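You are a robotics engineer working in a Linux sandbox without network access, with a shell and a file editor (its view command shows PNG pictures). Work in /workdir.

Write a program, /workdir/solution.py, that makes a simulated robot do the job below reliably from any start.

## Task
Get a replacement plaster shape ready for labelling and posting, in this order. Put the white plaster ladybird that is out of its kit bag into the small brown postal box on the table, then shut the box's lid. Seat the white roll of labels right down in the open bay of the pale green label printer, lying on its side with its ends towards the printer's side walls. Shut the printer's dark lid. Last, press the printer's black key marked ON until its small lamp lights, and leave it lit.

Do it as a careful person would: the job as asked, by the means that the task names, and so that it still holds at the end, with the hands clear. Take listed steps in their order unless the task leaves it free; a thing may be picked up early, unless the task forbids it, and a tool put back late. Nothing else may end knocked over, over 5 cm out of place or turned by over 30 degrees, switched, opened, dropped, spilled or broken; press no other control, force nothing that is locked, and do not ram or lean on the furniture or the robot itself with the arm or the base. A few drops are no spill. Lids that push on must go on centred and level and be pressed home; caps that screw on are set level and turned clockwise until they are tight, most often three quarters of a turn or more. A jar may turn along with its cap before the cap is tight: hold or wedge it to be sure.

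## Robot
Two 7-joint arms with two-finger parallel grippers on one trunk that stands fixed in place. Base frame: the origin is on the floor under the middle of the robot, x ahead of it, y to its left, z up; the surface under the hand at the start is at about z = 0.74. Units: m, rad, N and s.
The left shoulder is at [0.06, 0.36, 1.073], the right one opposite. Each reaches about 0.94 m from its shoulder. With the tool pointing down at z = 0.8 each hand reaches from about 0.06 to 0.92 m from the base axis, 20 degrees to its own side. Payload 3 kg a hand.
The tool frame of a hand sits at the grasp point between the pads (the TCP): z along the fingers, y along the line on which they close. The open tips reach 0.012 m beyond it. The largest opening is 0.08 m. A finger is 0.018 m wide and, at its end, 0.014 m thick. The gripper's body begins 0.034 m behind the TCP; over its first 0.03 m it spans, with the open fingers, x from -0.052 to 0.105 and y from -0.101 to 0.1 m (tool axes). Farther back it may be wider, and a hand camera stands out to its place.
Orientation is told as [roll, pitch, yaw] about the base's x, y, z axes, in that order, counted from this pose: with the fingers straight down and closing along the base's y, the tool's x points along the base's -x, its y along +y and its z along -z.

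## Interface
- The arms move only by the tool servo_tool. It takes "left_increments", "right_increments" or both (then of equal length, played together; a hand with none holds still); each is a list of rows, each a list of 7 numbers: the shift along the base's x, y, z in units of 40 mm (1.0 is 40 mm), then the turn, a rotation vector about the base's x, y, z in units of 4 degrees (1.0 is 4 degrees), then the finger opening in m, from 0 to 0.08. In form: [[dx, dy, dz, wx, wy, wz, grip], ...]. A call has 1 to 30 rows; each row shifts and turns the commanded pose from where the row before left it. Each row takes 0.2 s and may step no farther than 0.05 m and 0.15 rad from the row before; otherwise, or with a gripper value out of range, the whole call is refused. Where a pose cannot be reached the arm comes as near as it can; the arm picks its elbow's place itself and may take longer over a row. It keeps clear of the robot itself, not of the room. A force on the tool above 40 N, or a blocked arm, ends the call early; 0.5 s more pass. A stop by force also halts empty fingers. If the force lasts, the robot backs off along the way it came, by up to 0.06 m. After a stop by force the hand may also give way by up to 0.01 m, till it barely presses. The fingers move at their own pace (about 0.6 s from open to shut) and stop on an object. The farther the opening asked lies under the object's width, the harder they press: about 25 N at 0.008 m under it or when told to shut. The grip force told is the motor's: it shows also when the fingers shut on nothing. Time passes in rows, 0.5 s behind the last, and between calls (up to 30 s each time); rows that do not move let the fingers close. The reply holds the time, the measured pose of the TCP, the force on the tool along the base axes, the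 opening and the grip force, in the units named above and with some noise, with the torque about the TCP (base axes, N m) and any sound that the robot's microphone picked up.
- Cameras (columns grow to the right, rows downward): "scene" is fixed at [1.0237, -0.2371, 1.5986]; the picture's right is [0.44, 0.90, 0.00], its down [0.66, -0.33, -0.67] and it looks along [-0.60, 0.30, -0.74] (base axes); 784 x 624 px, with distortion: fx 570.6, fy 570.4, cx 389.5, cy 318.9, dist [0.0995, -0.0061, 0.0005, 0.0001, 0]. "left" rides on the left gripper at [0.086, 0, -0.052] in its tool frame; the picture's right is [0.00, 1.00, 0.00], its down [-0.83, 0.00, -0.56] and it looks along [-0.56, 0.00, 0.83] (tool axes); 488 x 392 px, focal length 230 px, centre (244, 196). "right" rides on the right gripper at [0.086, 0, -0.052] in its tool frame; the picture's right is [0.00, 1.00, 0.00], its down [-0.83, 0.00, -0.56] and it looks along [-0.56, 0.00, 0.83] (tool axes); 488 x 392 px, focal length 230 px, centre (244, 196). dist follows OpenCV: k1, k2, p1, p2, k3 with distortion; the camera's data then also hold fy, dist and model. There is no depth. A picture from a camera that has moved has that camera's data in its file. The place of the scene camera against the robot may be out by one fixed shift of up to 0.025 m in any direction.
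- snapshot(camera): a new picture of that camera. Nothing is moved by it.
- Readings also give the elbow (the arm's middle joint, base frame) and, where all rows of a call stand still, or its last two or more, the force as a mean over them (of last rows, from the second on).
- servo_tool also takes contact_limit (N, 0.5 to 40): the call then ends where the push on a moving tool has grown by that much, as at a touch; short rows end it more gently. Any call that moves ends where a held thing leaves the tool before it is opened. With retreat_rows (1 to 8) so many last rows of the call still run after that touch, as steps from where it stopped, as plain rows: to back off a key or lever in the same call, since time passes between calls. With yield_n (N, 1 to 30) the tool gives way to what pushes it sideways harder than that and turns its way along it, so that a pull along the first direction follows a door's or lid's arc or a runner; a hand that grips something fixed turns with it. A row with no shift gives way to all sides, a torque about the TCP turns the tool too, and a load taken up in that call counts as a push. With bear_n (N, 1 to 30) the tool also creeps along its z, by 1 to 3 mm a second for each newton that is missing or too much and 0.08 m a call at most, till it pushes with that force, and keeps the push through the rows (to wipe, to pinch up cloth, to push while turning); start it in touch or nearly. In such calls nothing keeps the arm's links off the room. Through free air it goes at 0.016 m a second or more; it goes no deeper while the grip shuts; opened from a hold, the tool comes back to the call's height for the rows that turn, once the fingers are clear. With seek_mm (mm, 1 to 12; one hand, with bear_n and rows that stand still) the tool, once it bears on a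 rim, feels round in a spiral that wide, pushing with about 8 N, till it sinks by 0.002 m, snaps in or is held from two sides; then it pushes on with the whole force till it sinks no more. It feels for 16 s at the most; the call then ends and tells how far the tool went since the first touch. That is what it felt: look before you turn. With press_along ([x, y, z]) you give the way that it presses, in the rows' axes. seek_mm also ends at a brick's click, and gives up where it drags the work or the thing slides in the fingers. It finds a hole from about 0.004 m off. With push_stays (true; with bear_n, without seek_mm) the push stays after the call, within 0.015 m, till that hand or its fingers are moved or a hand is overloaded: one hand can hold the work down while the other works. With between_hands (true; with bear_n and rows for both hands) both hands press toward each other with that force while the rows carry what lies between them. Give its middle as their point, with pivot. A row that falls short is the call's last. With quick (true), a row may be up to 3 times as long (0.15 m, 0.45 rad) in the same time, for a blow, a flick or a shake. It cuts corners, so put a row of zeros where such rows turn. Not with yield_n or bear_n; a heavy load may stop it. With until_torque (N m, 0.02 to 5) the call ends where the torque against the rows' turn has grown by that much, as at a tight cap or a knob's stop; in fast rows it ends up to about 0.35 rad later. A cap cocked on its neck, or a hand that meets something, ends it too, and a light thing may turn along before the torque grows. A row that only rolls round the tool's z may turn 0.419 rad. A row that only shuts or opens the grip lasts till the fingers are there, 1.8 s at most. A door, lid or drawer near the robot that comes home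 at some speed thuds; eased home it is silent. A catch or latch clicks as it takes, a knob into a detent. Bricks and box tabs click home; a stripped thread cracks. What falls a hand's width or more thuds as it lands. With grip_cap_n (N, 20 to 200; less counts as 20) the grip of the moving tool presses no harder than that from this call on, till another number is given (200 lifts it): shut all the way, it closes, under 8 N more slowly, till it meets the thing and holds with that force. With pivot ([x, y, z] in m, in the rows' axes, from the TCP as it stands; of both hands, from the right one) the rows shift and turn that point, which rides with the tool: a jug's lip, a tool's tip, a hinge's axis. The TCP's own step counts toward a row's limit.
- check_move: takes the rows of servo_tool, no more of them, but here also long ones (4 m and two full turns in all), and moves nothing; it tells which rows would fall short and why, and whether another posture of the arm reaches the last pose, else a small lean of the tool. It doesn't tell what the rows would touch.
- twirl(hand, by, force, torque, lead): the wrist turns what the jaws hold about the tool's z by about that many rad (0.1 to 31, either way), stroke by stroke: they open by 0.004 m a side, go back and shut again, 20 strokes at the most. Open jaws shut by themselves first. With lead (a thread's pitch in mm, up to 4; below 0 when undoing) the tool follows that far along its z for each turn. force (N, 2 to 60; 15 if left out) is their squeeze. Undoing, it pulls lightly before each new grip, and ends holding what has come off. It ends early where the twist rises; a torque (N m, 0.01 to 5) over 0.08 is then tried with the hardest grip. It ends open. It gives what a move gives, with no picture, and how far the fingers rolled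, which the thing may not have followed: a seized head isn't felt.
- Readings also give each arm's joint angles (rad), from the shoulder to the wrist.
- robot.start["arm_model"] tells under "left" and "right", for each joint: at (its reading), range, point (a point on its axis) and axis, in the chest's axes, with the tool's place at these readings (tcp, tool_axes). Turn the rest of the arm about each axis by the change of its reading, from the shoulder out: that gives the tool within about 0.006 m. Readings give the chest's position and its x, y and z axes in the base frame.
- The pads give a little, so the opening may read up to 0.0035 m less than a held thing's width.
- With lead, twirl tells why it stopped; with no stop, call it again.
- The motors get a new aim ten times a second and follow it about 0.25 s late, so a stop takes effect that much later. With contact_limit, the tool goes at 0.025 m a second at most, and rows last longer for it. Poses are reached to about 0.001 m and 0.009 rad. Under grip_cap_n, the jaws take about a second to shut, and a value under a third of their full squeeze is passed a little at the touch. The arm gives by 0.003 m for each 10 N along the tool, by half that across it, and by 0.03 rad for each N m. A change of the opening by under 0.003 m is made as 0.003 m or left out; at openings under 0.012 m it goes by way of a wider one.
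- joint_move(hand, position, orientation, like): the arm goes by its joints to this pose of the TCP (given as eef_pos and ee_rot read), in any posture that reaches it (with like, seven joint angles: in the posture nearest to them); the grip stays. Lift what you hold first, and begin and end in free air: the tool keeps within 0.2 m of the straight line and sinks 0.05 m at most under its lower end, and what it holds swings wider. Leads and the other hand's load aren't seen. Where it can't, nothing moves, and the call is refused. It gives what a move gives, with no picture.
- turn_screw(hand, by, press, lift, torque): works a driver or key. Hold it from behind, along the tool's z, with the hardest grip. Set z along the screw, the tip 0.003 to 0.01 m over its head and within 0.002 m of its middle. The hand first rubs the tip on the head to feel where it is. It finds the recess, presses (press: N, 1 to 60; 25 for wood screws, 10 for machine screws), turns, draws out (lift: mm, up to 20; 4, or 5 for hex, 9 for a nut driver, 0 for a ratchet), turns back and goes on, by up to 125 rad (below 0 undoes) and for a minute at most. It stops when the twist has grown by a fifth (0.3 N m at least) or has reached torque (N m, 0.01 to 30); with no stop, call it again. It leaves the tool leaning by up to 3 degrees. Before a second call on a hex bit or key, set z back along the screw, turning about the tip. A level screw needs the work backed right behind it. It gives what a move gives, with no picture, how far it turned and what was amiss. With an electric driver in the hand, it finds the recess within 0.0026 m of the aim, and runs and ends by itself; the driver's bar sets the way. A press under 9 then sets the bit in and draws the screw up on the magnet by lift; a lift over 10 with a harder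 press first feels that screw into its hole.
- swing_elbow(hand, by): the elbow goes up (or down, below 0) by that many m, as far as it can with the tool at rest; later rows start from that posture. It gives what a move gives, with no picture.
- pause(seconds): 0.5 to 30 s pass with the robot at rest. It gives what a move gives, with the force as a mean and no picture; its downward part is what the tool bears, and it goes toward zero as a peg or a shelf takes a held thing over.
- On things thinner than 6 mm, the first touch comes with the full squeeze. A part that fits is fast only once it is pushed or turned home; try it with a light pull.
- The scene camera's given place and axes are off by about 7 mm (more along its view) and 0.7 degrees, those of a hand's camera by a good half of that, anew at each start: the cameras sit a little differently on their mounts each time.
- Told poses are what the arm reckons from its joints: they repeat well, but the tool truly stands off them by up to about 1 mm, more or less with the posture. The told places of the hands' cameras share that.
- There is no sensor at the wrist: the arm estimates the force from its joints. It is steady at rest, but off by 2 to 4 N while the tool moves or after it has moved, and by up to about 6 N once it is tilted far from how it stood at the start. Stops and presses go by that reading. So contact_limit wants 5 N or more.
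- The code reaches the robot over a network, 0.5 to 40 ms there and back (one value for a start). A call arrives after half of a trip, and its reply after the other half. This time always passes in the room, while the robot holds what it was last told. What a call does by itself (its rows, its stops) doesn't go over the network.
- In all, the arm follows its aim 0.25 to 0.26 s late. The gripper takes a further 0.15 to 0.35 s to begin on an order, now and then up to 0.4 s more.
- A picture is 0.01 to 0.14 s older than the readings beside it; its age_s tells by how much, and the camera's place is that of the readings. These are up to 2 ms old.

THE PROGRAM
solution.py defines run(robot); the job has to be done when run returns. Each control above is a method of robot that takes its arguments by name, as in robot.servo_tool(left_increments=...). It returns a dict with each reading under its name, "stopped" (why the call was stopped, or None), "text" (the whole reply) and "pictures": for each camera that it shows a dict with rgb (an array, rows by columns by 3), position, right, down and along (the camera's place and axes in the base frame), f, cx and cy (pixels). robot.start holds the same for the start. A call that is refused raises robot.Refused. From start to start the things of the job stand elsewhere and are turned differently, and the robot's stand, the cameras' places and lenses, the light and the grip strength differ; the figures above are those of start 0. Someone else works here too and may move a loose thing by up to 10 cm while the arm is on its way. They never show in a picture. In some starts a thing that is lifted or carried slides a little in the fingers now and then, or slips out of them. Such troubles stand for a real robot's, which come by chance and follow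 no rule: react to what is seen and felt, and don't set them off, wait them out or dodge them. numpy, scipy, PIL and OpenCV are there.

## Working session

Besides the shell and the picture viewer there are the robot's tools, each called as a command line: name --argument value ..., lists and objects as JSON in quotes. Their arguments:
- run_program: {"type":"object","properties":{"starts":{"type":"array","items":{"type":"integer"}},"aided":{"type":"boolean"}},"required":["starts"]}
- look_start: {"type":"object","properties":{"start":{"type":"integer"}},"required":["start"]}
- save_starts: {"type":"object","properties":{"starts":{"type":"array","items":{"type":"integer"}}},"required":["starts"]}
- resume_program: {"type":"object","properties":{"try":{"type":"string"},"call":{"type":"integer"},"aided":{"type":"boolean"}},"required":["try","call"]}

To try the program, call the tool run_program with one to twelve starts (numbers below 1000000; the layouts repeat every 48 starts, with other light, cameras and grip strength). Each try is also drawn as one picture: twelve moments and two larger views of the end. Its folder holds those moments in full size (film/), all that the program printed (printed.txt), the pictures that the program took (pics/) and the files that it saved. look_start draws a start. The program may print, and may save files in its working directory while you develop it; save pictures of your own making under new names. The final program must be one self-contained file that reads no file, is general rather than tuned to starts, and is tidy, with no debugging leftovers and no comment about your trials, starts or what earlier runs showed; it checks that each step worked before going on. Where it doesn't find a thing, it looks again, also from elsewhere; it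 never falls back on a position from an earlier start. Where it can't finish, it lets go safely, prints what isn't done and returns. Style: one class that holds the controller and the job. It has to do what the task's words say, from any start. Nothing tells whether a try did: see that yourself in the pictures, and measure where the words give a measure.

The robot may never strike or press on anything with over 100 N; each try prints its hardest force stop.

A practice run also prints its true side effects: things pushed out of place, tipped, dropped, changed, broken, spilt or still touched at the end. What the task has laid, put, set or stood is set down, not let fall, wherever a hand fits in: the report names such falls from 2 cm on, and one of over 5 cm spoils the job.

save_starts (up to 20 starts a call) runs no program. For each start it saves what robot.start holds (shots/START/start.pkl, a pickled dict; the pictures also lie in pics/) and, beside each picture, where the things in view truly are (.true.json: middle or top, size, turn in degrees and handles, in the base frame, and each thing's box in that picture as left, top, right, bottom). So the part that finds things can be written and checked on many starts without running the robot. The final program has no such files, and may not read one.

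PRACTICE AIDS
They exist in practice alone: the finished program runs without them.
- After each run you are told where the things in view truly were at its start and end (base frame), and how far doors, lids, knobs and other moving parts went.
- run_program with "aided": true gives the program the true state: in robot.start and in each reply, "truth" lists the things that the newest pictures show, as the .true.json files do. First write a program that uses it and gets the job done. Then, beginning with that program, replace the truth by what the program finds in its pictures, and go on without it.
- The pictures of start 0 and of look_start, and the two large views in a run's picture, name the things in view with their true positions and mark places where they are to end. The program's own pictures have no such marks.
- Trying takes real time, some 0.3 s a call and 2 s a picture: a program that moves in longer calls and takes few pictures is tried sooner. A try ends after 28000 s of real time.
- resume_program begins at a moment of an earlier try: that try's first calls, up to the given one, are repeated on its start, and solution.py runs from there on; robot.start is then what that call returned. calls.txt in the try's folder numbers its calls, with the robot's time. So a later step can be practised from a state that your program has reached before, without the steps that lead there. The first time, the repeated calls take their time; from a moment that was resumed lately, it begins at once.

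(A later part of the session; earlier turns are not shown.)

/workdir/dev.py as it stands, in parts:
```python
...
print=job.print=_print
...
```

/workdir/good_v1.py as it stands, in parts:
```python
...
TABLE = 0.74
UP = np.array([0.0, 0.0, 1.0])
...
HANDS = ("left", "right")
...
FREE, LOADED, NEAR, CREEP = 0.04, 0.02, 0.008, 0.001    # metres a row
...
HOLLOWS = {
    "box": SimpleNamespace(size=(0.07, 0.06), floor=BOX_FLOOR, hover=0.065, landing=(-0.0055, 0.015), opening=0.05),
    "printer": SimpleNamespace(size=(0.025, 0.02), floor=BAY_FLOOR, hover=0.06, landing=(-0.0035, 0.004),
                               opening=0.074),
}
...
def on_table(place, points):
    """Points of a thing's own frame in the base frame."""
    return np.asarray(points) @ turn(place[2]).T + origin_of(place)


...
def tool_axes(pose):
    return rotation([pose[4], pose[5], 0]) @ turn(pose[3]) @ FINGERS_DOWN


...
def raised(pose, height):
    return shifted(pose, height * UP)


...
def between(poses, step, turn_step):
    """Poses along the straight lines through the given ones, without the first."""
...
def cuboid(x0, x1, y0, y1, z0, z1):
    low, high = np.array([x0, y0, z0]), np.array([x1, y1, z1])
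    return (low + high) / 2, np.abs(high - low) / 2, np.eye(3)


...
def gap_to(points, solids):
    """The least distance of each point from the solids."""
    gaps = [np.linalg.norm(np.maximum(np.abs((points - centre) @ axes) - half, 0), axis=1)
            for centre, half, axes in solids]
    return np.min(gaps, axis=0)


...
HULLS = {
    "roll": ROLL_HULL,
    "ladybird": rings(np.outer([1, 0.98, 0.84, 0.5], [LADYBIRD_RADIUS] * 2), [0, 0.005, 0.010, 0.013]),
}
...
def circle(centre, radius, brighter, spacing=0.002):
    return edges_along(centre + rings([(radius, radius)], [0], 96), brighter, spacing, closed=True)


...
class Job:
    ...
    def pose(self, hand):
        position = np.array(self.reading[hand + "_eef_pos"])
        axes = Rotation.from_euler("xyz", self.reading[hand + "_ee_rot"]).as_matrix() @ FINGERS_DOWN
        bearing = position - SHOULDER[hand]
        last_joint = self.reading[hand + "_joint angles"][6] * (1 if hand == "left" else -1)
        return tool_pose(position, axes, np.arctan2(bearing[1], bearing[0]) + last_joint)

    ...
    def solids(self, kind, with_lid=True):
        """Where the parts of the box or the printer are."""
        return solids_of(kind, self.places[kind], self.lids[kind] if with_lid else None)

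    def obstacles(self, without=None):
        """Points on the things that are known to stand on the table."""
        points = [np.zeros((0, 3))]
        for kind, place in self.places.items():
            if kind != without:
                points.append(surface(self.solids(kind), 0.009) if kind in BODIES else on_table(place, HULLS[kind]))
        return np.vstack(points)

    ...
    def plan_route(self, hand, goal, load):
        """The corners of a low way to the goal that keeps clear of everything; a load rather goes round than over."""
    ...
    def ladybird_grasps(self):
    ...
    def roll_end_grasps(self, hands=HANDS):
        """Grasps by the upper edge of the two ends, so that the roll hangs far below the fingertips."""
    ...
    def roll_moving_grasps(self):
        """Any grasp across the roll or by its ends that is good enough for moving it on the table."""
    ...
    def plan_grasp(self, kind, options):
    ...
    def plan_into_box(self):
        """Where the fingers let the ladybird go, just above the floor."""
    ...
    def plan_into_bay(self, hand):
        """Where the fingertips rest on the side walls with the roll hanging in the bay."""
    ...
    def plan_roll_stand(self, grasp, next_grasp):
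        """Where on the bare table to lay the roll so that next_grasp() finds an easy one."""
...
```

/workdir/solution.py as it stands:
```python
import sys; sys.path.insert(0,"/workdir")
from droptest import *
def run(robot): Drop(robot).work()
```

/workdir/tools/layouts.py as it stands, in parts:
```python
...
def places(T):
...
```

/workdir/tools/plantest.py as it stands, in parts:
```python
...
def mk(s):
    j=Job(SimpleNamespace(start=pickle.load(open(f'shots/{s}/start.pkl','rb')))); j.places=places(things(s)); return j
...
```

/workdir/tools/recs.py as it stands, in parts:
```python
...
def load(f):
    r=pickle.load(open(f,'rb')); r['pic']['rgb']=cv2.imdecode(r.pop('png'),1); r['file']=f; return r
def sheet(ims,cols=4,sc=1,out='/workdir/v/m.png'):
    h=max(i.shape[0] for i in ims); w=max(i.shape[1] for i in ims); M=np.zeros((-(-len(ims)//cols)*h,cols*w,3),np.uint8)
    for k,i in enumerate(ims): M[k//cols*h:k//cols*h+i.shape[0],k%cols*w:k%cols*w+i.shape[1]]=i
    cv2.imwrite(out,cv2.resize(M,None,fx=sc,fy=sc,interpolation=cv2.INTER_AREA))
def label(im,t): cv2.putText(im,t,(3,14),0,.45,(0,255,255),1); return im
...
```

run_program --starts '[0,1,3,4,6,9,12,13,15,16]' --aided true

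```text
start 0: the program ran to its end; ended at 87 s after 44 calls; force stops 0; side effects: none; picture: runs/024_start0/film.png
truly, at the start (base frame, m): plaster ladybird middle [0.482, 0.02, 0.746], turned -158.0 degrees; postal box top [0.516, -0.162, 0.743], turned -174.0 degrees; postal box lid middle [0.527, -0.277, 0.845], turned to 130.0 degrees (shut 0.0, open 130.0); label roll middle [0.745, 0.343, 0.764], turned 60.0 degrees; label roll bay top [0.557, 0.231, 0.752], turned 76.0 degrees; printer lid middle [0.506, 0.244, 0.848], turned to 110.0 degrees (shut 0.0, open 110.0); printer power key middle [0.603, 0.188, 0.81], slid to -0.0 (shut 0.0, open 0.002); printer print key middle [0.618, 0.247, 0.81], slid to -0.0 (shut 0.0, open 0.002); label printer middle [0.597, 0.221, 0.775], turned 76.0 degrees; crimson and blue paint strip middle [0.631, 0.464, 0.766], turned -93.0 degrees; large dotted plaster heart middle [0.663, 0.459, 0.765], turned -89.0 degrees; lips painting kit middle [0.664, 0.472, 0.767], turned -87.0 degrees; plaster sweetheart plaque middle [0.615, 0.457, 0.747], turned -89.0 degrees; sweetheart painting kit middle [0.615, 0.469, 0.749], turned -93.0 degrees; self-seal flap middle [0.563, 0.467, 0.749], turned to 0.0 degrees (shut 0.0, open 165.0); red and peach paint strip middle [0.585, 0.468, 0.748], turned -97.0 degrees
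truly, at the end (base frame, m): plaster ladybird middle [0.482, 0.02, 0.746], turned -158.0 degrees; postal box top [0.516, -0.162, 0.743], turned -174.0 degrees; postal box lid middle [0.527, -0.277, 0.845], turned to 130.0 degrees (shut 0.0, open 130.0); label roll middle [0.608, 0.262, 0.834], turned -148.0 degrees; label roll bay top [0.557, 0.231, 0.752], turned 76.0 degrees; printer lid middle [0.506, 0.244, 0.848], turned to 110.0 degrees (shut 0.0, open 110.0); printer power key middle [0.603, 0.188, 0.81], slid to -0.0 (shut 0.0, open 0.002); printer print key middle [0.618, 0.247, 0.81], slid to -0.0 (shut 0.0, open 0.002); label printer middle [0.597, 0.221, 0.775], turned 76.0 degrees; blue paint lid middle [0.629, 0.447, 0.774], turned to -0.0 degrees (shut 0.0, open 150.0); peach paint lid middle [0.583, 0.45, 0.756], turned to -0.0 degrees (shut 0.0, open 150.0); crimson and blue paint strip middle [0.631, 0.464, 0.766], turned -93.0 degrees; large dotted plaster heart middle [0.663, 0.459, 0.765], turned -89.0 degrees; plaster sweetheart plaque middle [0.615, 0.457, 0.747], turned -89.0 degrees; crimson paint lid middle [0.631, 0.481, 0.774], turned to -0.0 degrees (shut 0.0, open 150.0); self-seal flap middle [0.563, 0.467, 0.749], turned to 0.0 degrees (shut 0.0, open 165.0)
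truly, parts that move: postal box lid turns from 0 (shut) to 130 (open) degrees: 130 at the start, 130 to 130 on the way, 130 at the end; printer lid turns from 0 (shut) to 110 (open) degrees: 110 at the start, 110 to 110 on the way, 110 at the end; printer power key slides from 0 (shut) to 2 (open) mm: -0 at the start, -0 to -0 on the way, -0 at the end; printer print key slides from 0 (shut) to 2 (open) mm: -0 at the start, -0 to -0 on the way, -0 at the end; self-seal flap turns from 0 (shut) to 165 (open) degrees: 0 at the start, 0 to 0 on the way, 0 at the end; lilac paint lid turns from 0 (shut) to 150 (open) degrees: -0 at the start, -0 to -0 on the way, -0 at the end; magenta paint lid turns from 0 (shut) to 150 (open) degrees: -0 at the start, -0 to -0 on the way, -0 at the end; blue paint lid turns from 0 (shut) to 150 (open) degrees: -0 at the start, -0 to -0 on the way, -0 at the end
DROP p9 16/39 rows at [ 0.075 -0.076  0.119] yaw 80 -> [ 0.084 -0.079  0.024] yaw 80 True
  find p10 t65 roll watch/inspect 0.96 [0.655 0.292 2.73 ] err 1.6 moved 18
DROP p14 43/58 rows at [ 0.044 -0.043  0.118] yaw -45 -> [ 0.043 -0.042  0.094] yaw -44 True

start 1: the program ran to its end; ended at 69 s after 32 calls; force stops 0; side effects: none; picture: runs/024_start1/film.png
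truly, at the start (base frame, m): plaster ladybird middle [0.778, 0.22, 0.746], turned -106.0 degrees; postal box top [0.448, -0.073, 0.743], turned -3.0 degrees; postal box lid middle [0.454, 0.042, 0.845], turned to 130.0 degrees (shut 0.0, open 130.0); label roll middle [0.782, 0.077, 0.764], turned 44.0 degrees; label roll bay top [0.616, 0.024, 0.752], turned 76.0 degrees; printer lid middle [0.565, 0.037, 0.848], turned to 110.0 degrees (shut 0.0, open 110.0); printer power key middle [0.662, -0.019, 0.81], slid to -0.0 (shut 0.0, open 0.002); printer print key middle [0.676, 0.039, 0.81], slid to -0.0 (shut 0.0, open 0.002); label printer middle [0.656, 0.014, 0.775], turned 76.0 degrees; postal box middle [0.448, -0.073, 0.762], turned -3.0 degrees; ink pad lid middle [0.797, -0.486, 0.755], turned to -0.0 degrees (shut 0.0, open 165.0); peach paint lid middle [0.872, 0.331, 0.756], turned to -0.0 degrees (shut 0.0, open 150.0); rubber stamp middle [0.891, -0.424, 0.779], turned -135.0 degrees; plaster heart ring middle [0.83, 0.391, 0.747], turned -134.0 degrees; ink pad middle [0.799, -0.488, 0.747], turned -135.0 degrees; red and pink paint strip middle [0.809, 0.418, 0.748], turned -142.0 degrees
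truly, at the end (base frame, m): plaster ladybird middle [0.778, 0.22, 0.746], turned -106.0 degrees; postal box top [0.448, -0.073, 0.743], turned -3.0 degrees; postal box lid middle [0.454, 0.042, 0.845], turned to 130.0 degrees (shut 0.0, open 130.0); label roll middle [0.659, 0.023, 0.834], turned 89.0 degrees; label roll bay top [0.616, 0.024, 0.752], turned 76.0 degrees; printer lid middle [0.565, 0.037, 0.848], turned to 110.0 degrees (shut 0.0, open 110.0); printer power key middle [0.662, -0.019, 0.81], slid to -0.0 (shut 0.0, open 0.002); printer print key middle [0.676, 0.039, 0.81], slid to -0.0 (shut 0.0, open 0.002); label printer middle [0.656, 0.014, 0.775], turned 76.0 degrees; postal box middle [0.448, -0.073, 0.762], turned -3.0 degrees; mini paint brush middle [0.909, 0.011, 0.742], turned -132.0 degrees; mini paint brush middle [0.927, -0.013, 0.742], turned -140.0 degrees; mini paint brush middle [0.945, -0.037, 0.742], turned -127.0 degrees; mini paint brush middle [0.964, -0.061, 0.742], turned -137.0 degrees
truly, parts that move: postal box lid turns from 0 (shut) to 130 (open) degrees: 130 at the start, 130 to 130 on the way, 130 at the end; printer lid turns from 0 (shut) to 110 (open) degrees: 110 at the start, 110 to 110 on the way, 110 at the end; printer power key slides from 0 (shut) to 2 (open) mm: -0 at the start, -0 to -0 on the way, -0 at the end; printer print key slides from 0 (shut) to 2 (open) mm: -0 at the start, -0 to -0 on the way, -0 at the end; ink pad lid turns from 0 (shut) to 165 (open) degrees: -0 at the start, -0 to -0 on the way, -0 at the end; peach paint lid turns from 0 (shut) to 150 (open) degrees: -0 at the start, -0 to -0 on the way, -0 at the end; blue paint lid turns from 0 (shut) to 150 (open) degrees: -0 at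 the start, -0 to -0 on the way, -0 at the end; kitchen scale tare button slides from 0 (shut) to 2 (open) mm: -0 at the start, -0 to -0 on the way, -0 at the end
  find p7 t46 roll watch/recheck/pick 0.92 [0.785 0.019 2.32 ] err 1.4 moved 85
DROP p11 7/18 rows at [ 0.008 -0.04   0.118] yaw 13 -> [ 0.01  -0.04   0.094] yaw 13 True

start 3: the program ran to its end; ended at 101 s after 47 calls; force stops 0; side effects: none; picture: runs/024_start3/film.png
truly, at the start (base frame, m): plaster ladybird middle [0.795, 0.202, 0.746], turned -102.0 degrees; postal box top [0.473, -0.163, 0.743], turned 79.0 degrees; postal box lid middle [0.36, -0.142, 0.845], turned to 130.0 degrees (shut 0.0, open 130.0); label roll middle [0.827, -0.011, 0.764], turned 175.0 degrees; label roll bay top [0.605, 0.075, 0.752], turned 106.0 degrees; printer lid middle [0.554, 0.06, 0.848], turned to 110.0 degrees (shut 0.0, open 110.0); printer power key middle [0.666, 0.061, 0.81], slid to -0.0 (shut 0.0, open 0.002); postal box middle [0.473, -0.163, 0.762], turned 79.0 degrees; printer print key middle [0.649, 0.118, 0.81], slid to -0.0 (shut 0.0, open 0.002); label printer middle [0.644, 0.086, 0.775], turned 106.0 degrees
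truly, at the end (base frame, m): plaster ladybird middle [0.795, 0.202, 0.746], turned -102.0 degrees; postal box top [0.473, -0.163, 0.743], turned 79.0 degrees; postal box lid middle [0.36, -0.142, 0.845], turned to 130.0 degrees (shut 0.0, open 130.0); label roll middle [0.64, 0.055, 0.834], turned -106.0 degrees; label roll bay top [0.605, 0.075, 0.752], turned 106.0 degrees; printer lid middle [0.554, 0.06, 0.848], turned to 110.0 degrees (shut 0.0, open 110.0); printer power key middle [0.666, 0.061, 0.81], slid to -0.0 (shut 0.0, open 0.002); printer print key middle [0.649, 0.118, 0.81], slid to -0.0 (shut 0.0, open 0.002); label printer middle [0.644, 0.086, 0.775], turned 106.0 degrees; postal box middle [0.473, -0.163, 0.762], turned 79.0 degrees; mini paint brush middle [0.944, -0.025, 0.742], turned -132.0 degrees; pink paint lid middle [0.83, 0.372, 0.756], turned to -0.0 degrees (shut 0.0, open 150.0); plaster heart ring middle [0.866, 0.355, 0.747], turned -134.0 degrees; mini paint brush middle [0.962, -0.049, 0.742], turned -140.0 degrees; crimson and blue paint strip middle [0.951, 0.271, 0.766], turned -138.0 degrees
truly, parts that move: postal box lid turns from 0 (shut) to 130 (open) degrees: 130 at the start, 130 to 130 on the way, 130 at the end; printer lid turns from 0 (shut) to 110 (open) degrees: 110 at the start, 110 to 110 on the way, 110 at the end; printer power key slides from 0 (shut) to 2 (open) mm: -0 at the start, -0 to -0 on the way, -0 at the end; printer print key slides from 0 (shut) to 2 (open) mm: -0 at the start, -0 to -0 on the way, -0 at the end; pink paint lid turns from 0 (shut) to 150 (open) degrees: -0 at the start, -0 to -0 on the way, -0 at the end; kitchen scale tare button slides from 0 (shut) to 2 (open) mm: -0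 at the start, -0 to -0 on the way, -0 at the end; self-seal flap turns from 0 (shut) to 165 (open) degrees: 0 at the start, 0 to 0 on the way, 0 at the end; blue paint lid turns from 0 (shut) to 150 (open) degrees: -0 at the start, -0 to -0 on the way, -0 at the end
DROP p9 29/71 rows at [-0.06 -0.08  0.12] yaw 59 -> [-0.145 -0.137  0.024] yaw -11 True
  find p10 t76 roll watch/inspect 0.98 [ 0.778 -0.022  1.677] err 2.7 moved 112
DROP p14 20/46 rows at [-0.025 -0.027  0.119] yaw -33 -> [-0.029 -0.028  0.094] yaw -33 True

start 4: the program ran to its end; ended at 89 s after 44 calls; force stops 0; side effects: none; picture: runs/024_start4/film.png
truly, at the start (base frame, m): plaster ladybird middle [0.497, 0.03, 0.746], turned -176.0 degrees; postal box top [0.4, -0.088, 0.743], turned -132.0 degrees; postal box lid middle [0.486, -0.165, 0.845], turned to 130.0 degrees (shut 0.0, open 130.0); label roll middle [0.735, 0.157, 0.764], turned 152.0 degrees; label roll bay top [0.622, -0.027, 0.752], turned 150.0 degrees; printer lid middle [0.596, -0.072, 0.848], turned to 110.0 degrees (shut 0.0, open 110.0); printer power key middle [0.675, 0.006, 0.81], slid to -0.0 (shut 0.0, open 0.002); printer print key middle [0.623, 0.036, 0.81], slid to -0.0 (shut 0.0, open 0.002); label printer middle [0.642, 0.009, 0.775], turned 150.0 degrees; postal box middle [0.4, -0.088, 0.762], turned -132.0 degrees
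truly, at the end (base frame, m): plaster ladybird middle [0.497, 0.03, 0.746], turned -176.0 degrees; postal box top [0.4, -0.088, 0.743], turned -132.0 degrees; postal box lid middle [0.486, -0.165, 0.845], turned to 130.0 degrees (shut 0.0, open 130.0); label roll middle [0.623, -0.038, 0.776], turned 150.0 degrees; label roll bay top [0.622, -0.027, 0.752], turned 150.0 degrees; printer lid middle [0.596, -0.072, 0.848], turned to 110.0 degrees (shut 0.0, open 110.0); printer power key middle [0.675, 0.006, 0.81], slid to -0.0 (shut 0.0, open 0.002); printer print key middle [0.623, 0.036, 0.81], slid to -0.0 (shut 0.0, open 0.002); label printer middle [0.642, 0.009, 0.775], turned 150.0 degrees; postal box middle [0.4, -0.088, 0.762], turned -132.0 degrees; mini paint brush middle [0.873, 0.046, 0.742], turned -132.0 degrees; mini paint brush middle [0.892, 0.022, 0.742], turned -140.0 degrees; mini paint brush middle [0.91, -0.002, 0.742], turned -127.0 degrees; mini paint brush middle [0.928, -0.026, 0.742], turned -137.0 degrees
truly, parts that move: postal box lid turns from 0 (shut) to 130 (open) degrees: 130 at the start, 130 to 130 on the way, 130 at the end; printer lid turns from 0 (shut) to 110 (open) degrees: 110 at the start, 110 to 110 on the way, 110 at the end; printer power key slides from 0 (shut) to 2 (open) mm: -0 at the start, -0 to -0 on the way, -0 at the end; printer print key slides from 0 (shut) to 2 (open) mm: -0 at the start, -0 to -0 on the way, -0 at the end; kitchen scale tare button slides from 0 (shut) to 2 (open) mm: -0 at the start, -0 to -0 on the way, -0 at the end; blue paint lid turns from 0 (shut) to 150 (open) degrees: -0 at the start, -0 to -0 on the way, -0 at the end; peach paint lid turns from 0 (shut) to 150 (open) degrees: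 -0 at the start, -0 to -0 on the way, -0 at the end; self-seal flap turns from 0 (shut) to 165 (open) degrees: 0 at the start, 0 to 0 on the way, 0 at the end
DROP p9 14/42 rows at [-0.004 -0.08   0.119] yaw 65 -> [-0.053 -0.195  0.024] yaw 76 True
  find p10 t69 roll watch/inspect 0.78 [0.766 0.122 0.811] err 4.6 moved 133
DROP p14 7/22 rows at [-0.003 -0.015  0.119] yaw 5 -> [-0.006  0.01   0.036] yaw -1 True

start 6: the program ran to its end; ended at 66 s after 28 calls; force stops 0; side effects: none; picture: runs/024_start6/film.png
truly, at the start (base frame, m): plaster ladybird middle [0.568, 0.181, 0.746], turned -96.0 degrees; postal box top [0.46, -0.105, 0.743], turned 126.0 degrees; postal box lid middle [0.367, -0.173, 0.845], turned to 130.0 degrees (shut 0.0, open 130.0); label roll middle [0.839, 0.223, 0.764], turned -6.0 degrees; label roll bay top [0.677, 0.123, 0.752], turned 115.0 degrees; printer lid middle [0.629, 0.101, 0.848], turned to 110.0 degrees (shut 0.0, open 110.0); printer power key middle [0.739, 0.119, 0.81], slid to -0.0 (shut 0.0, open 0.002); printer print key middle [0.714, 0.174, 0.81], slid to -0.0 (shut 0.0, open 0.002); label printer middle [0.714, 0.141, 0.775], turned 115.0 degrees; postal box middle [0.46, -0.105, 0.762], turned 126.0 degrees; red and pink paint strip middle [0.844, 0.454, 0.748], turned -142.0 degrees; plaster heart ring middle [0.866, 0.426, 0.747], turned -134.0 degrees
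truly, at the end (base frame, m): plaster ladybird middle [0.568, 0.181, 0.746], turned -96.0 degrees; postal box top [0.46, -0.105, 0.743], turned 126.0 degrees; postal box lid middle [0.367, -0.173, 0.845], turned to 130.0 degrees (shut 0.0, open 130.0); label roll middle [0.668, 0.12, 0.776], turned -66.0 degrees; label roll bay top [0.677, 0.123, 0.752], turned 115.0 degrees; printer lid middle [0.629, 0.101, 0.848], turned to 110.0 degrees (shut 0.0, open 110.0); printer power key middle [0.739, 0.119, 0.81], slid to -0.0 (shut 0.0, open 0.002); printer print key middle [0.714, 0.174, 0.81], slid to -0.0 (shut 0.0, open 0.002); label printer middle [0.714, 0.141, 0.775], turned 115.0 degrees; mini paint brush middle [0.944, 0.046, 0.742], turned -132.0 degrees; mini paint brush middle [0.962, 0.022, 0.742], turned -140.0 degrees; mini paint brush middle [0.981, -0.002, 0.742], turned -127.0 degrees; crimson and blue paint strip middle [0.951, 0.342, 0.766], turned -138.0 degrees; large dotted plaster heart middle [0.97, 0.316, 0.765], turned -134.0 degrees; plaster sweetheart plaque middle [0.935, 0.348, 0.747], turned -134.0 degrees; postal box middle [0.46, -0.105, 0.762], turned 126.0 degrees
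truly, parts that move: postal box lid turns from 0 (shut) to 130 (open) degrees: 130 at the start, 130 to 130 on the way, 130 at the end; printer lid turns from 0 (shut) to 110 (open) degrees: 110 at the start, 110 to 110 on the way, 110 at the end; printer power key slides from 0 (shut) to 2 (open) mm: -0 at the start, -0 to -0 on the way, -0 at the end; printer print key slides from 0 (shut) to 2 (open) mm: -0 at the start, -0 to -0 on the way, -0 at the end; blue paint lid turns from 0 (shut) to 150 (open) degrees: -0 at the start, -0 to -0 on the way, -0 at the end; peach paint lid turns from 0 (shut) to 150 (open) degrees: -0 at the start, -0 to -0 on the way, -0 at the end; crimson paint lid turns from 0 (shut) to 150 (open) degrees: -0 at the start, -0 to -0 on the way, -0 at the end; self-seal flap turns from 0 (shut) to 165 (open) degrees: 0 at the start, 0 to 0 on the way, 0 at the end
DROP p9 6/19 rows at [ 0.002 -0.017  0.119] yaw 5 -> [0.002 0.01  0.036] yaw -1 True

start 9: the program ran to its end; ended at 76 s after 31 calls; force stops 0; side effects: none; picture: runs/024_start9/film.png
truly, at the start (base frame, m): plaster ladybird middle [0.642, 0.263, 0.746], turned 162.0 degrees; postal box top [0.328, -0.102, 0.743], turned 35.0 degrees; postal box lid middle [0.262, -0.007, 0.845], turned to 130.0 degrees (shut 0.0, open 130.0); label roll middle [0.691, 0.118, 0.764], turned -111.0 degrees; label roll bay top [0.684, -0.189, 0.752], turned -172.0 degrees; printer lid middle [0.691, -0.241, 0.848], turned to 110.0 degrees (shut 0.0, open 110.0); printer power key middle [0.706, -0.13, 0.81], slid to -0.0 (shut 0.0, open 0.002); printer print key middle [0.646, -0.138, 0.81], slid to -0.0 (shut 0.0, open 0.002); label printer middle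 [0.678, -0.148, 0.775], turned -172.0 degrees; ink pad lid middle [0.726, -0.486, 0.755], turned to -0.0 degrees (shut 0.0, open 165.0); ink pad middle [0.728, -0.488, 0.747], turned -135.0 degrees; rubber stamp middle [0.82, -0.424, 0.779], turned -135.0 degrees
truly, at the end (base frame, m): plaster ladybird middle [0.642, 0.263, 0.746], turned 162.0 degrees; label roll middle [0.696, -0.196, 0.776], turned -172.0 degrees; label roll bay top [0.684, -0.189, 0.752], turned -172.0 degrees; printer lid middle [0.691, -0.241, 0.848], turned to 109.9 degrees (shut 0.0, open 110.0); printer power key middle [0.706, -0.13, 0.81], slid to -0.0 (shut 0.0, open 0.002); printer print key middle [0.646, -0.138, 0.81], slid to -0.0 (shut 0.0, open 0.002); label printer middle [0.678, -0.148, 0.775], turned -172.0 degrees; mini paint brush middle [0.875, -0.037, 0.742], turned -127.0 degrees; mini paint brush middle [0.856, -0.013, 0.742], turned -140.0 degrees; mini paint brush middle [0.893, -0.061, 0.742], turned -137.0 degrees; mini paint brush middle [0.838, 0.011, 0.742], turned -132.0 degrees; rubber stamp middle [0.82, -0.424, 0.779], turned -135.0 degrees; sorting tray middle [0.926, -0.29, 0.748], turned -135.0 degrees; kitchen scale tare button middle [0.982, -0.07, 0.759], slid to -0.0 (shut 0.0, open 0.002); ink pad lid middle [0.726, -0.486, 0.755], turned to -0.0 degrees (shut 0.0, open 165.0); ink pad middle [0.728, -0.488, 0.747], turned -135.0 degrees
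truly, parts that move: postal box lid turns from 0 (shut) to 130 (open) degrees: 130 at the start, 130 to 130 on the way, 130 at the end; printer lid turns from 0 (shut) to 110 (open) degrees: 110 at the start, 109.9 to 110 on the way, 109.9 at the end; printer power key slides from 0 (shut) to 2 (open) mm: -0 at the start, -0 to -0 on the way, -0 at the end; printer print key slides from 0 (shut) to 2 (open) mm: -0 at the start, -0 to -0 on the way, -0 at the end; ink pad lid turns from 0 (shut) to 165 (open) degrees: -0 at the start, -0 to -0 on the way, -0 at the end; kitchen scale tare button slides from 0 (shut) to 2 (open) mm: -0 at the start, -0 to -0 on the way, -0 at the end; blue paint lid turns from 0 (shut) to 150 (open) degrees: -0 at the start, -0 to -0 on the way, -0 at the end; self-seal flap turns from 0 (shut) to 165 (open) degrees: 0 at the start, 0 to 0 on the way, 0 at the end
DROP p9 4/21 rows at [-0.004 -0.023  0.119] yaw 4 -> [-0.011  0.008  0.036] yaw -1 True

start 12: the program ran to its end; ended at 61 s after 28 calls; force stops 0; side effects: label roll on the floor; picture: runs/024_start12/film.png
truly, at the start (base frame, m): plaster ladybird middle [0.691, 0.332, 0.746], turned -11.0 degrees; postal box top [0.433, -0.023, 0.743], turned -8.0 degrees; postal box lid middle [0.449, 0.091, 0.845], turned to 130.0 degrees (shut 0.0, open 130.0); label roll middle [0.538, 0.197, 0.764], turned -178.0 degrees; label roll bay top [0.661, 0.004, 0.752], turned -135.0 degrees; printer lid middle [0.698, -0.034, 0.848], turned to 110.0 degrees (shut 0.0, open 110.0); printer power key middle [0.643, 0.064, 0.81], slid to -0.0 (shut 0.0, open 0.002); printer print key middle [0.601, 0.021, 0.81], slid to -0.0 (shut 0.0, open 0.002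); postal box middle [0.433, -0.023, 0.762], turned -8.0 degrees; label printer middle [0.632, 0.033, 0.775], turned -135.0 degrees; pink paint lid middle [0.759, 0.443, 0.756], turned to -0.0 degrees (shut 0.0, open 150.0)
truly, at the end (base frame, m): plaster ladybird middle [0.691, 0.332, 0.746], turned -11.0 degrees; postal box top [0.433, -0.023, 0.743], turned -8.0 degrees; postal box lid middle [0.449, 0.091, 0.845], turned to 130.0 degrees (shut 0.0, open 130.0); label roll middle [-0.176, 1.024, 0.024], turned -136.0 degrees; label roll bay top [0.661, 0.004, 0.752], turned -135.0 degrees; printer lid middle [0.698, -0.034, 0.848], turned to 110.0 degrees (shut 0.0, open 110.0); printer power key middle [0.643, 0.064, 0.81], slid to -0.0 (shut 0.0, open 0.002); printer print key middle [0.601, 0.021, 0.81], slid to -0.0 (shut 0.0, open 0.002); label printer middle [0.632, 0.033, 0.775], turned -135.0 degrees; postal box middle [0.433, -0.023, 0.762], turned -8.0 degrees; mini paint brush middle [0.873, 0.046, 0.742], turned -132.0 degrees; mini paint brush middle [0.892, 0.022, 0.742], turned -140.0 degrees; mini paint brush middle [0.91, -0.002, 0.742], turned -127.0 degrees; mini paint brush middle [0.928, -0.026, 0.742], turned -137.0 degrees
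truly, parts that move: postal box lid turns from 0 (shut) to 130 (open) degrees: 130 at the start, 130 to 130 on the way, 130 at the end; printer lid turns from 0 (shut) to 110 (open) degrees: 110 at the start, 110 to 110 on the way, 110 at the end; printer power key slides from 0 (shut) to 2 (open) mm: -0 at the start, -0 to -0 on the way, -0 at the end; printer print key slides from 0 (shut) to 2 (open) mm: -0 at the start, -0 to -0 on the way, -0 at the end; pink paint lid turns from 0 (shut) to 150 (open) degrees: -0 at the start, -0 to -0 on the way, -0 at the end; kitchen scale tare button slides from 0 (shut) to 2 (open) mm: -0 at the start, -0 to -0 on the way, -0 at the end; self-seal flap turns from 0 (shut) to 165 (open) degrees: 0 at the start, 0 to 0 on the way, 0 at the end
DROP p9 5/19 rows at [-0.038 -0.066  0.118] yaw -13 -> [-0.14  -1.307 -0.716] yaw -1 True

start 13: the program ran to its end; ended at 67 s after 33 calls; force stops 0; side effects: none; picture: runs/024_start13/film.png
truly, at the start (base frame, m): plaster ladybird middle [0.644, 0.112, 0.746], turned 96.0 degrees; postal box top [0.48, 0.047, 0.743], turned 115.0 degrees; postal box lid middle [0.375, -0.001, 0.845], turned to 130.0 degrees (shut 0.0, open 130.0); label roll middle [0.658, 0.194, 0.764], turned -36.0 degrees; printer lid middle [0.681, 0.039, 0.848], turned to 110.0 degrees (shut 0.0, open 110.0); printer power key middle [0.641, -0.066, 0.81], slid to -0.0 (shut 0.0, open 0.002); printer print key middle [0.701, -0.071, 0.81], slid to -0.0 (shut 0.0, open 0.002); label printer middle [0.672, -0.055, 0.775], turned -5.0 degrees; ink pad lid middle [0.762, -0.45, 0.755], turned to -0.0 degrees (shut 0.0, open 165.0); ink pad middle [0.764, -0.452, 0.747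], turned -135.0 degrees; rubber stamp middle [0.856, -0.389, 0.779], turned -135.0 degrees
truly, at the end (base frame, m): plaster ladybird middle [0.644, 0.112, 0.746], turned 96.0 degrees; postal box top [0.48, 0.047, 0.743], turned 115.0 degrees; postal box lid middle [0.375, -0.001, 0.845], turned to 130.0 degrees (shut 0.0, open 130.0); label roll middle [0.663, -0.011, 0.784], turned -173.0 degrees; label roll bay top [0.676, -0.014, 0.752], turned -5.0 degrees; printer lid middle [0.681, 0.039, 0.848], turned to 110.0 degrees (shut 0.0, open 110.0); printer power key middle [0.641, -0.066, 0.81], slid to -0.0 (shut 0.0, open 0.002); printer print key middle [0.701, -0.071, 0.81], slid to -0.0 (shut 0.0, open 0.002); label printer middle [0.672, -0.055, 0.775], turned -5.0 degrees; postal box middle [0.48, 0.047, 0.762], turned 115.0 degrees; mini paint brush middle [0.873, 0.046, 0.742], turned -132.0 degrees; mini paint brush middle [0.892, 0.022, 0.742], turned -140.0 degrees; mini paint brush middle [0.91, -0.002, 0.742], turned -127.0 degrees; mini paint brush middle [0.928, -0.026, 0.742], turned -137.0 degrees; kitchen scale tare button middle [1.018, -0.034, 0.759], slid to -0.0 (shut 0.0, open 0.002); sorting tray middle [0.962, -0.254, 0.748], turned -135.0 degrees
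truly, parts that move: postal box lid turns from 0 (shut) to 130 (open) degrees: 130 at the start, 130 to 130 on the way, 130 at the end; printer lid turns from 0 (shut) to 110 (open) degrees: 110 at the start, 110 to 110 on the way, 110 at the end; printer power key slides from 0 (shut) to 2 (open) mm: -0 at the start, -0 to -0 on the way, -0 at the end; printer print key slides from 0 (shut) to 2 (open) mm: -0 at the start, -0 to -0 on the way, -0 at the end; ink pad lid turns from 0 (shut) to 165 (open) degrees: -0 at the start, -0 to -0 on the way, -0 at the end; kitchen scale tare button slides from 0 (shut) to 2 (open) mm: -0 at the start, -0 to -0 on the way, -0 at the end; peach paint lid turns from 0 (shut) to 150 (open) degrees: -0 at the start, -0 to -0 on the way, -0 at the end; self-seal flap turns from 0 (shut) to 165 (open) degrees: 0 at the start, 0 to 0 on the way, 0 at the end
  find p7 t46 roll watch/recheck/pick 0.95 [0.62  0.248 2.02 ] err 0.8 moved 70
DROP p11 8/40 rows at [-0.015  0.043  0.195] yaw 22 -> [-0.015  0.001  0.044] yaw 13 True

start 15: the program ran to its end; ended at 62 s after 28 calls; force stops 0; side effects: none; picture: runs/024_start15/film.png
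truly, at the start (base frame, m): plaster ladybird middle [0.585, 0.241, 0.746], turned -141.0 degrees; postal box top [0.397, -0.1, 0.743], turned -129.0 degrees; postal box lid middle [0.486, -0.173, 0.845], turned to 130.0 degrees (shut 0.0, open 130.0); label roll middle [0.74, 0.086, 0.764], turned 83.0 degrees; label roll bay top [0.487, 0.073, 0.752], turned 97.0 degrees; printer lid middle [0.435, 0.067, 0.848], turned to 110.0 degrees (shut 0.0, open 110.0); printer power key middle [0.545, 0.05, 0.81], slid to -0.0 (shut 0.0, open 0.002); printer print key middle [0.538, 0.11, 0.81], slid to -0.0 (shut 0.0, open 0.002); postal box middle [0.397, -0.1, 0.762], turned -129.0 degrees; label printer middle [0.528, 0.078, 0.775], turned 97.0 degrees; ink pad lid middle [0.762, -0.45, 0.755], turned to -0.0 degrees (shut 0.0, open 165.0)
truly, at the end (base frame, m): plaster ladybird middle [0.585, 0.241, 0.746], turned -141.0 degrees; postal box top [0.397, -0.1, 0.743], turned -129.0 degrees; postal box lid middle [0.486, -0.173, 0.845], turned to 130.0 degrees (shut 0.0, open 130.0); label roll middle [0.643, 0.083, 0.774], turned 8.0 degrees; label roll bay top [0.487, 0.073, 0.752], turned 97.0 degrees; printer lid middle [0.435, 0.067, 0.848], turned to 110.0 degrees (shut 0.0, open 110.0); printer power key middle [0.545, 0.05, 0.81], slid to -0.0 (shut 0.0, open 0.002); printer print key middle [0.538, 0.11, 0.81], slid to -0.0 (shut 0.0, open 0.002); label printer middle [0.528, 0.078, 0.775], turned 97.0 degrees; postal box middle [0.397, -0.1, 0.762], turned -129.0 degrees
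truly, parts that move: postal box lid turns from 0 (shut) to 130 (open) degrees: 130 at the start, 130 to 130 on the way, 130 at the end; printer lid turns from 0 (shut) to 110 (open) degrees: 110 at the start, 110 to 110 on the way, 110 at the end; printer power key slides from 0 (shut) to 2 (open) mm: -0 at the start, -0 to -0 on the way, -0 at the end; printer print key slides from 0 (shut) to 2 (open) mm: -0 at the start, -0 to -0 on the way, -0 at the end; ink pad lid turns from 0 (shut) to 165 (open) degrees: -0 at the start, -0 to -0 on the way, -0 at the end; kitchen scale tare button slides from 0 (shut) to 2 (open) mm: -0 at the start, -0 to -0 on the way, -0 at the end; self-seal flap turns from 0 (shut) to 165 (open) degrees: 0 at the start, 0 to 0 on the way, 0 at the end
  STOP t58 [] stopped in row 21 (left hand): the held thing left the tool; the commanded pose is now the measured one [ 0.621  0.081  0.888 -1.508 -0.007  0.035] 0.0475
DROP p9 11/39 rows at [-0.003 -0.041  0.119] yaw 25 -> [-0.012 -0.156  0.034] yaw -90 True

start 16: the program ran to its end; ended at 88 s after 44 calls; force stops 0; side effects: none; picture: runs/024_start16/film.png
truly, at the start (base frame, m): plaster ladybird middle [0.65, 0.216, 0.746], turned -160.0 degrees; postal box top [0.455, -0.078, 0.743], turned 26.0 degrees; postal box lid middle [0.405, 0.026, 0.845], turned to 130.0 degrees (shut 0.0, open 130.0); label roll middle [0.756, 0.245, 0.764], turned 132.0 degrees; label roll bay top [0.639, -0.013, 0.752], turned 86.0 degrees; printer lid middle [0.586, -0.01, 0.848], turned to 110.0 degrees (shut 0.0, open 110.0); printer power key middle [0.692, -0.047, 0.81], slid to -0.0 (shut 0.0, open 0.002); postal box middle [0.455, -0.078, 0.762], turned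 26.0 degrees; printer print key middle [0.696, 0.013, 0.81], slid to -0.0 (shut 0.0, open 0.002); label printer middle [0.68, -0.016, 0.775], turned 86.0 degrees; pink paint lid middle [0.759, 0.443, 0.756], turned to -0.0 degrees (shut 0.0, open 150.0); plaster heart ring middle [0.795, 0.426, 0.747], turned -134.0 degrees; red and pink paint strip middle [0.774, 0.454, 0.748], turned -142.0 degrees; ring painting kit middle [0.799, 0.432, 0.749], turned -137.0 degrees; self-seal flap middle [0.834, 0.392, 0.749], turned to 0.0 degrees (shut 0.0, open 165.0)
truly, at the end (base frame, m): plaster ladybird middle [0.65, 0.216, 0.746], turned -160.0 degrees; postal box top [0.455, -0.078, 0.743], turned 26.0 degrees; postal box lid middle [0.405, 0.026, 0.845], turned to 130.0 degrees (shut 0.0, open 130.0); label roll middle [0.611, 0.099, 0.772], turned -103.0 degrees; label roll bay top [0.639, -0.013, 0.752], turned 87.0 degrees; printer lid middle [0.586, -0.01, 0.848], turned to 110.0 degrees (shut 0.0, open 110.0); printer power key middle [0.692, -0.047, 0.81], slid to -0.0 (shut 0.0, open 0.002); printer print key middle [0.696, 0.013, 0.81], slid to -0.0 (shut 0.0, open 0.002); label printer middle [0.68, -0.016, 0.775], turned 87.0 degrees; postal box middle [0.455, -0.078, 0.762], turned 26.0 degrees; mini paint brush middle [0.873, 0.046, 0.742], turned -132.0 degrees; mini paint brush middle [0.892, 0.022, 0.742], turned -140.0 degrees; mini paint brush middle [0.91, -0.002, 0.742], turned -127.0 degrees; mini paint brush middle [0.928, -0.026, 0.742], turned -137.0 degrees; kitchen scale tare button middle [1.018, -0.035, 0.759], slid to -0.0 (shut 0.0, open 0.002)
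truly, parts that move: postal box lid turns from 0 (shut) to 130 (open) degrees: 130 at the start, 130 to 130 on the way, 130 at the end; printer lid turns from 0 (shut) to 110 (open) degrees: 110 at the start, 110 to 110 on the way, 110 at the end; printer power key slides from 0 (shut) to 2 (open) mm: -0 at the start, -0 to -0 on the way, -0 at the end; printer print key slides from 0 (shut) to 2 (open) mm: -0 at the start, -0 to -0 on the way, -0 at the end; pink paint lid turns from 0 (shut) to 150 (open) degrees: -0 at the start, -0 to -0 on the way, -0 at the end; self-seal flap turns from 0 (shut) to 165 (open) degrees: 0 at the start, 0 to 0 on the way, 0 at the end; kitchen scale tare button slides from 0 (shut) to 2 (open) mm: -0 at the start, -0 to -0 on the way, -0 at the end; peach paint lid turns from 0 (shut) to 150 (open) degrees: -0 at the start, -0 to -0 on the way, -0 at the end
  STOP t60 [] stopped in row 30 (left hand): the held thing left the tool; the commanded pose is now the measured one [ 0.692  0.095  0.887 -1.541  0.004  0.035] 0.0372
DROP p9 12/50 rows at [ 0.036 -0.016  0.119] yaw 30 -> [ 0.108 -0.052  0.024] yaw -89 True
DROP p14 13/25 rows at [ 0.051 -0.026  0.119] yaw 43 -> [0.111 0.036 0.032] yaw -9 True
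```

```bash
cd /workdir; cp good_v1.py solution.py
cat > tools/routes.py <<'E'
"""Routes of the roll (or ladybird) at true places with logged free spots."""
import sys,pickle,time,glob; sys.path[:0]=['/workdir','/workdir/tools']
from plantest import *; from recs import sheet,label
SP={}
for d in sorted(glob.glob('runs/0*')):
    fs=sorted(glob.glob(d+'/p[0-9]*.pkl'))
    if len(fs)>6 and int(d[5:8])>=12: SP[int(d.split('start')[1])%48]=fs[6]
def do(a):
    s,kind=a
    j=mk(s); j.free_spots=pickle.load(open(SP[s],'rb'))['spots']
    if kind=='roll':
        del j.places['ladybird']; j.lids['box']=0
        ways=[w for w in (j.plan_into_bay(h) for h in HANDS) if w]; hands=[w.hand for w in ways if w.total<min(x.total for x in ways)+3]
        plan=lambda: j.plan_grasp('roll',j.roll_end_grasps(hands)); g=plan()
        if not g:
            g=j.plan_grasp('roll',j.roll_moving_grasps()); j.places['roll']=j.plan_roll_stand(g,plan).place; g=plan()
    else: g=j.plan_grasp('ladybird',j.ladybird_grasps())
    if not g: return None
    j.held=g; j.active=g.hand; g.kind=kind
    points=(on_table(j.places[kind],HULLS[kind])-g.pose[:3])@tool_axes(g.pose)
    g.solid,g.hang=cuboid(*np.c_[points.min(0),points.max(0)].ravel()),points[:,2].max()
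    goal=raised(j.plan_into_bay(g.hand).pose,HOLLOWS['printer'].hover) if kind=='roll' else raised(j.plan_into_box().pose,HOLLOWS['box'].hover)
    j.pose=lambda h: raised(g.pose,.015)
    t=time.process_time(); r=j.plan_route(g.hand,goal,g); t=time.process_time()-t
    path=between([j.pose(0),*r],LOADED,.09); C=np.array([q[:3]+tool_axes(q)@g.solid[0] for q in path])
    over=(gap_to(C*[1,1,0]+(TABLE+.005)*UP,j.solids('printer',False))<.03)&(np.linalg.norm(C[:,:2]-j.places['printer'][:2],axis=1)>.012)
    im=np.zeros((240,240,3),np.uint8); px=lambda p:(int(120-p[1]*300),int(300-p[0]*300))
    for p in j.free_spots: cv2.circle(im,px(p),4,(70,70,70),-1)
    for p in j.obstacles(): cv2.circle(im,px(p),0,(0,160,0) if p[2]<TABLE+.075 else (0,255,255),-1)
    for c,o in zip(C,over): cv2.circle(im,px(c),1,(0,0,255) if o else (255,255,255),-1)
    return label(im,'%d %s h%.2f o%d/%d %.1fs'%(s,g.hand[0],C[:,2].max()-TABLE,over.sum(),len(C),t)),over.sum(),len(C),C[:,2].max()-TABLE,t
if __name__=='__main__':
    with mp.Pool(2) as p: R=[r for r in p.map(do,[(s,sys.argv[1]) for s in sorted(SP)],1) if r]
    sheet([r[0] for r in R],8,1); print(len(R),np.mean([r[1:] for r in R],0),np.max([r[1:] for r in R],0))
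E
OMP_NUM_THREADS=1 OPENBLAS_NUM_THREADS=1 python tools/routes.py roll
```

```text
multiprocessing.pool.RemoteTraceback: 
"""
Traceback (most recent call last):
  File "/workdir/tools/routes.py", line 16, in do
    g=j.plan_grasp('roll',j.roll_moving_grasps()); j.places['roll']=j.plan_roll_stand(g,plan).place; g=plan()
                                                                    ^^^^^^^^^^^^^^^^^^^^^^^^^^^^^^^
AttributeError: 'NoneType' object has no attribute 'place'
"""

The above exception was the direct cause of the following exception:

Traceback (most recent call last):
  File "/workdir/tools/routes.py", line 33, in <module>
    with mp.Pool(2) as p: R=[r for r in p.map(do,[(s,sys.argv[1]) for s in sorted(SP)],1) if r]
                                        ~~~~~^^^^^^^^^^^^^^^^^^^^^^^^^^^^^^^^^^^^^^^^^^^^
AttributeError: 'NoneType' object has no attribute 'place'
```

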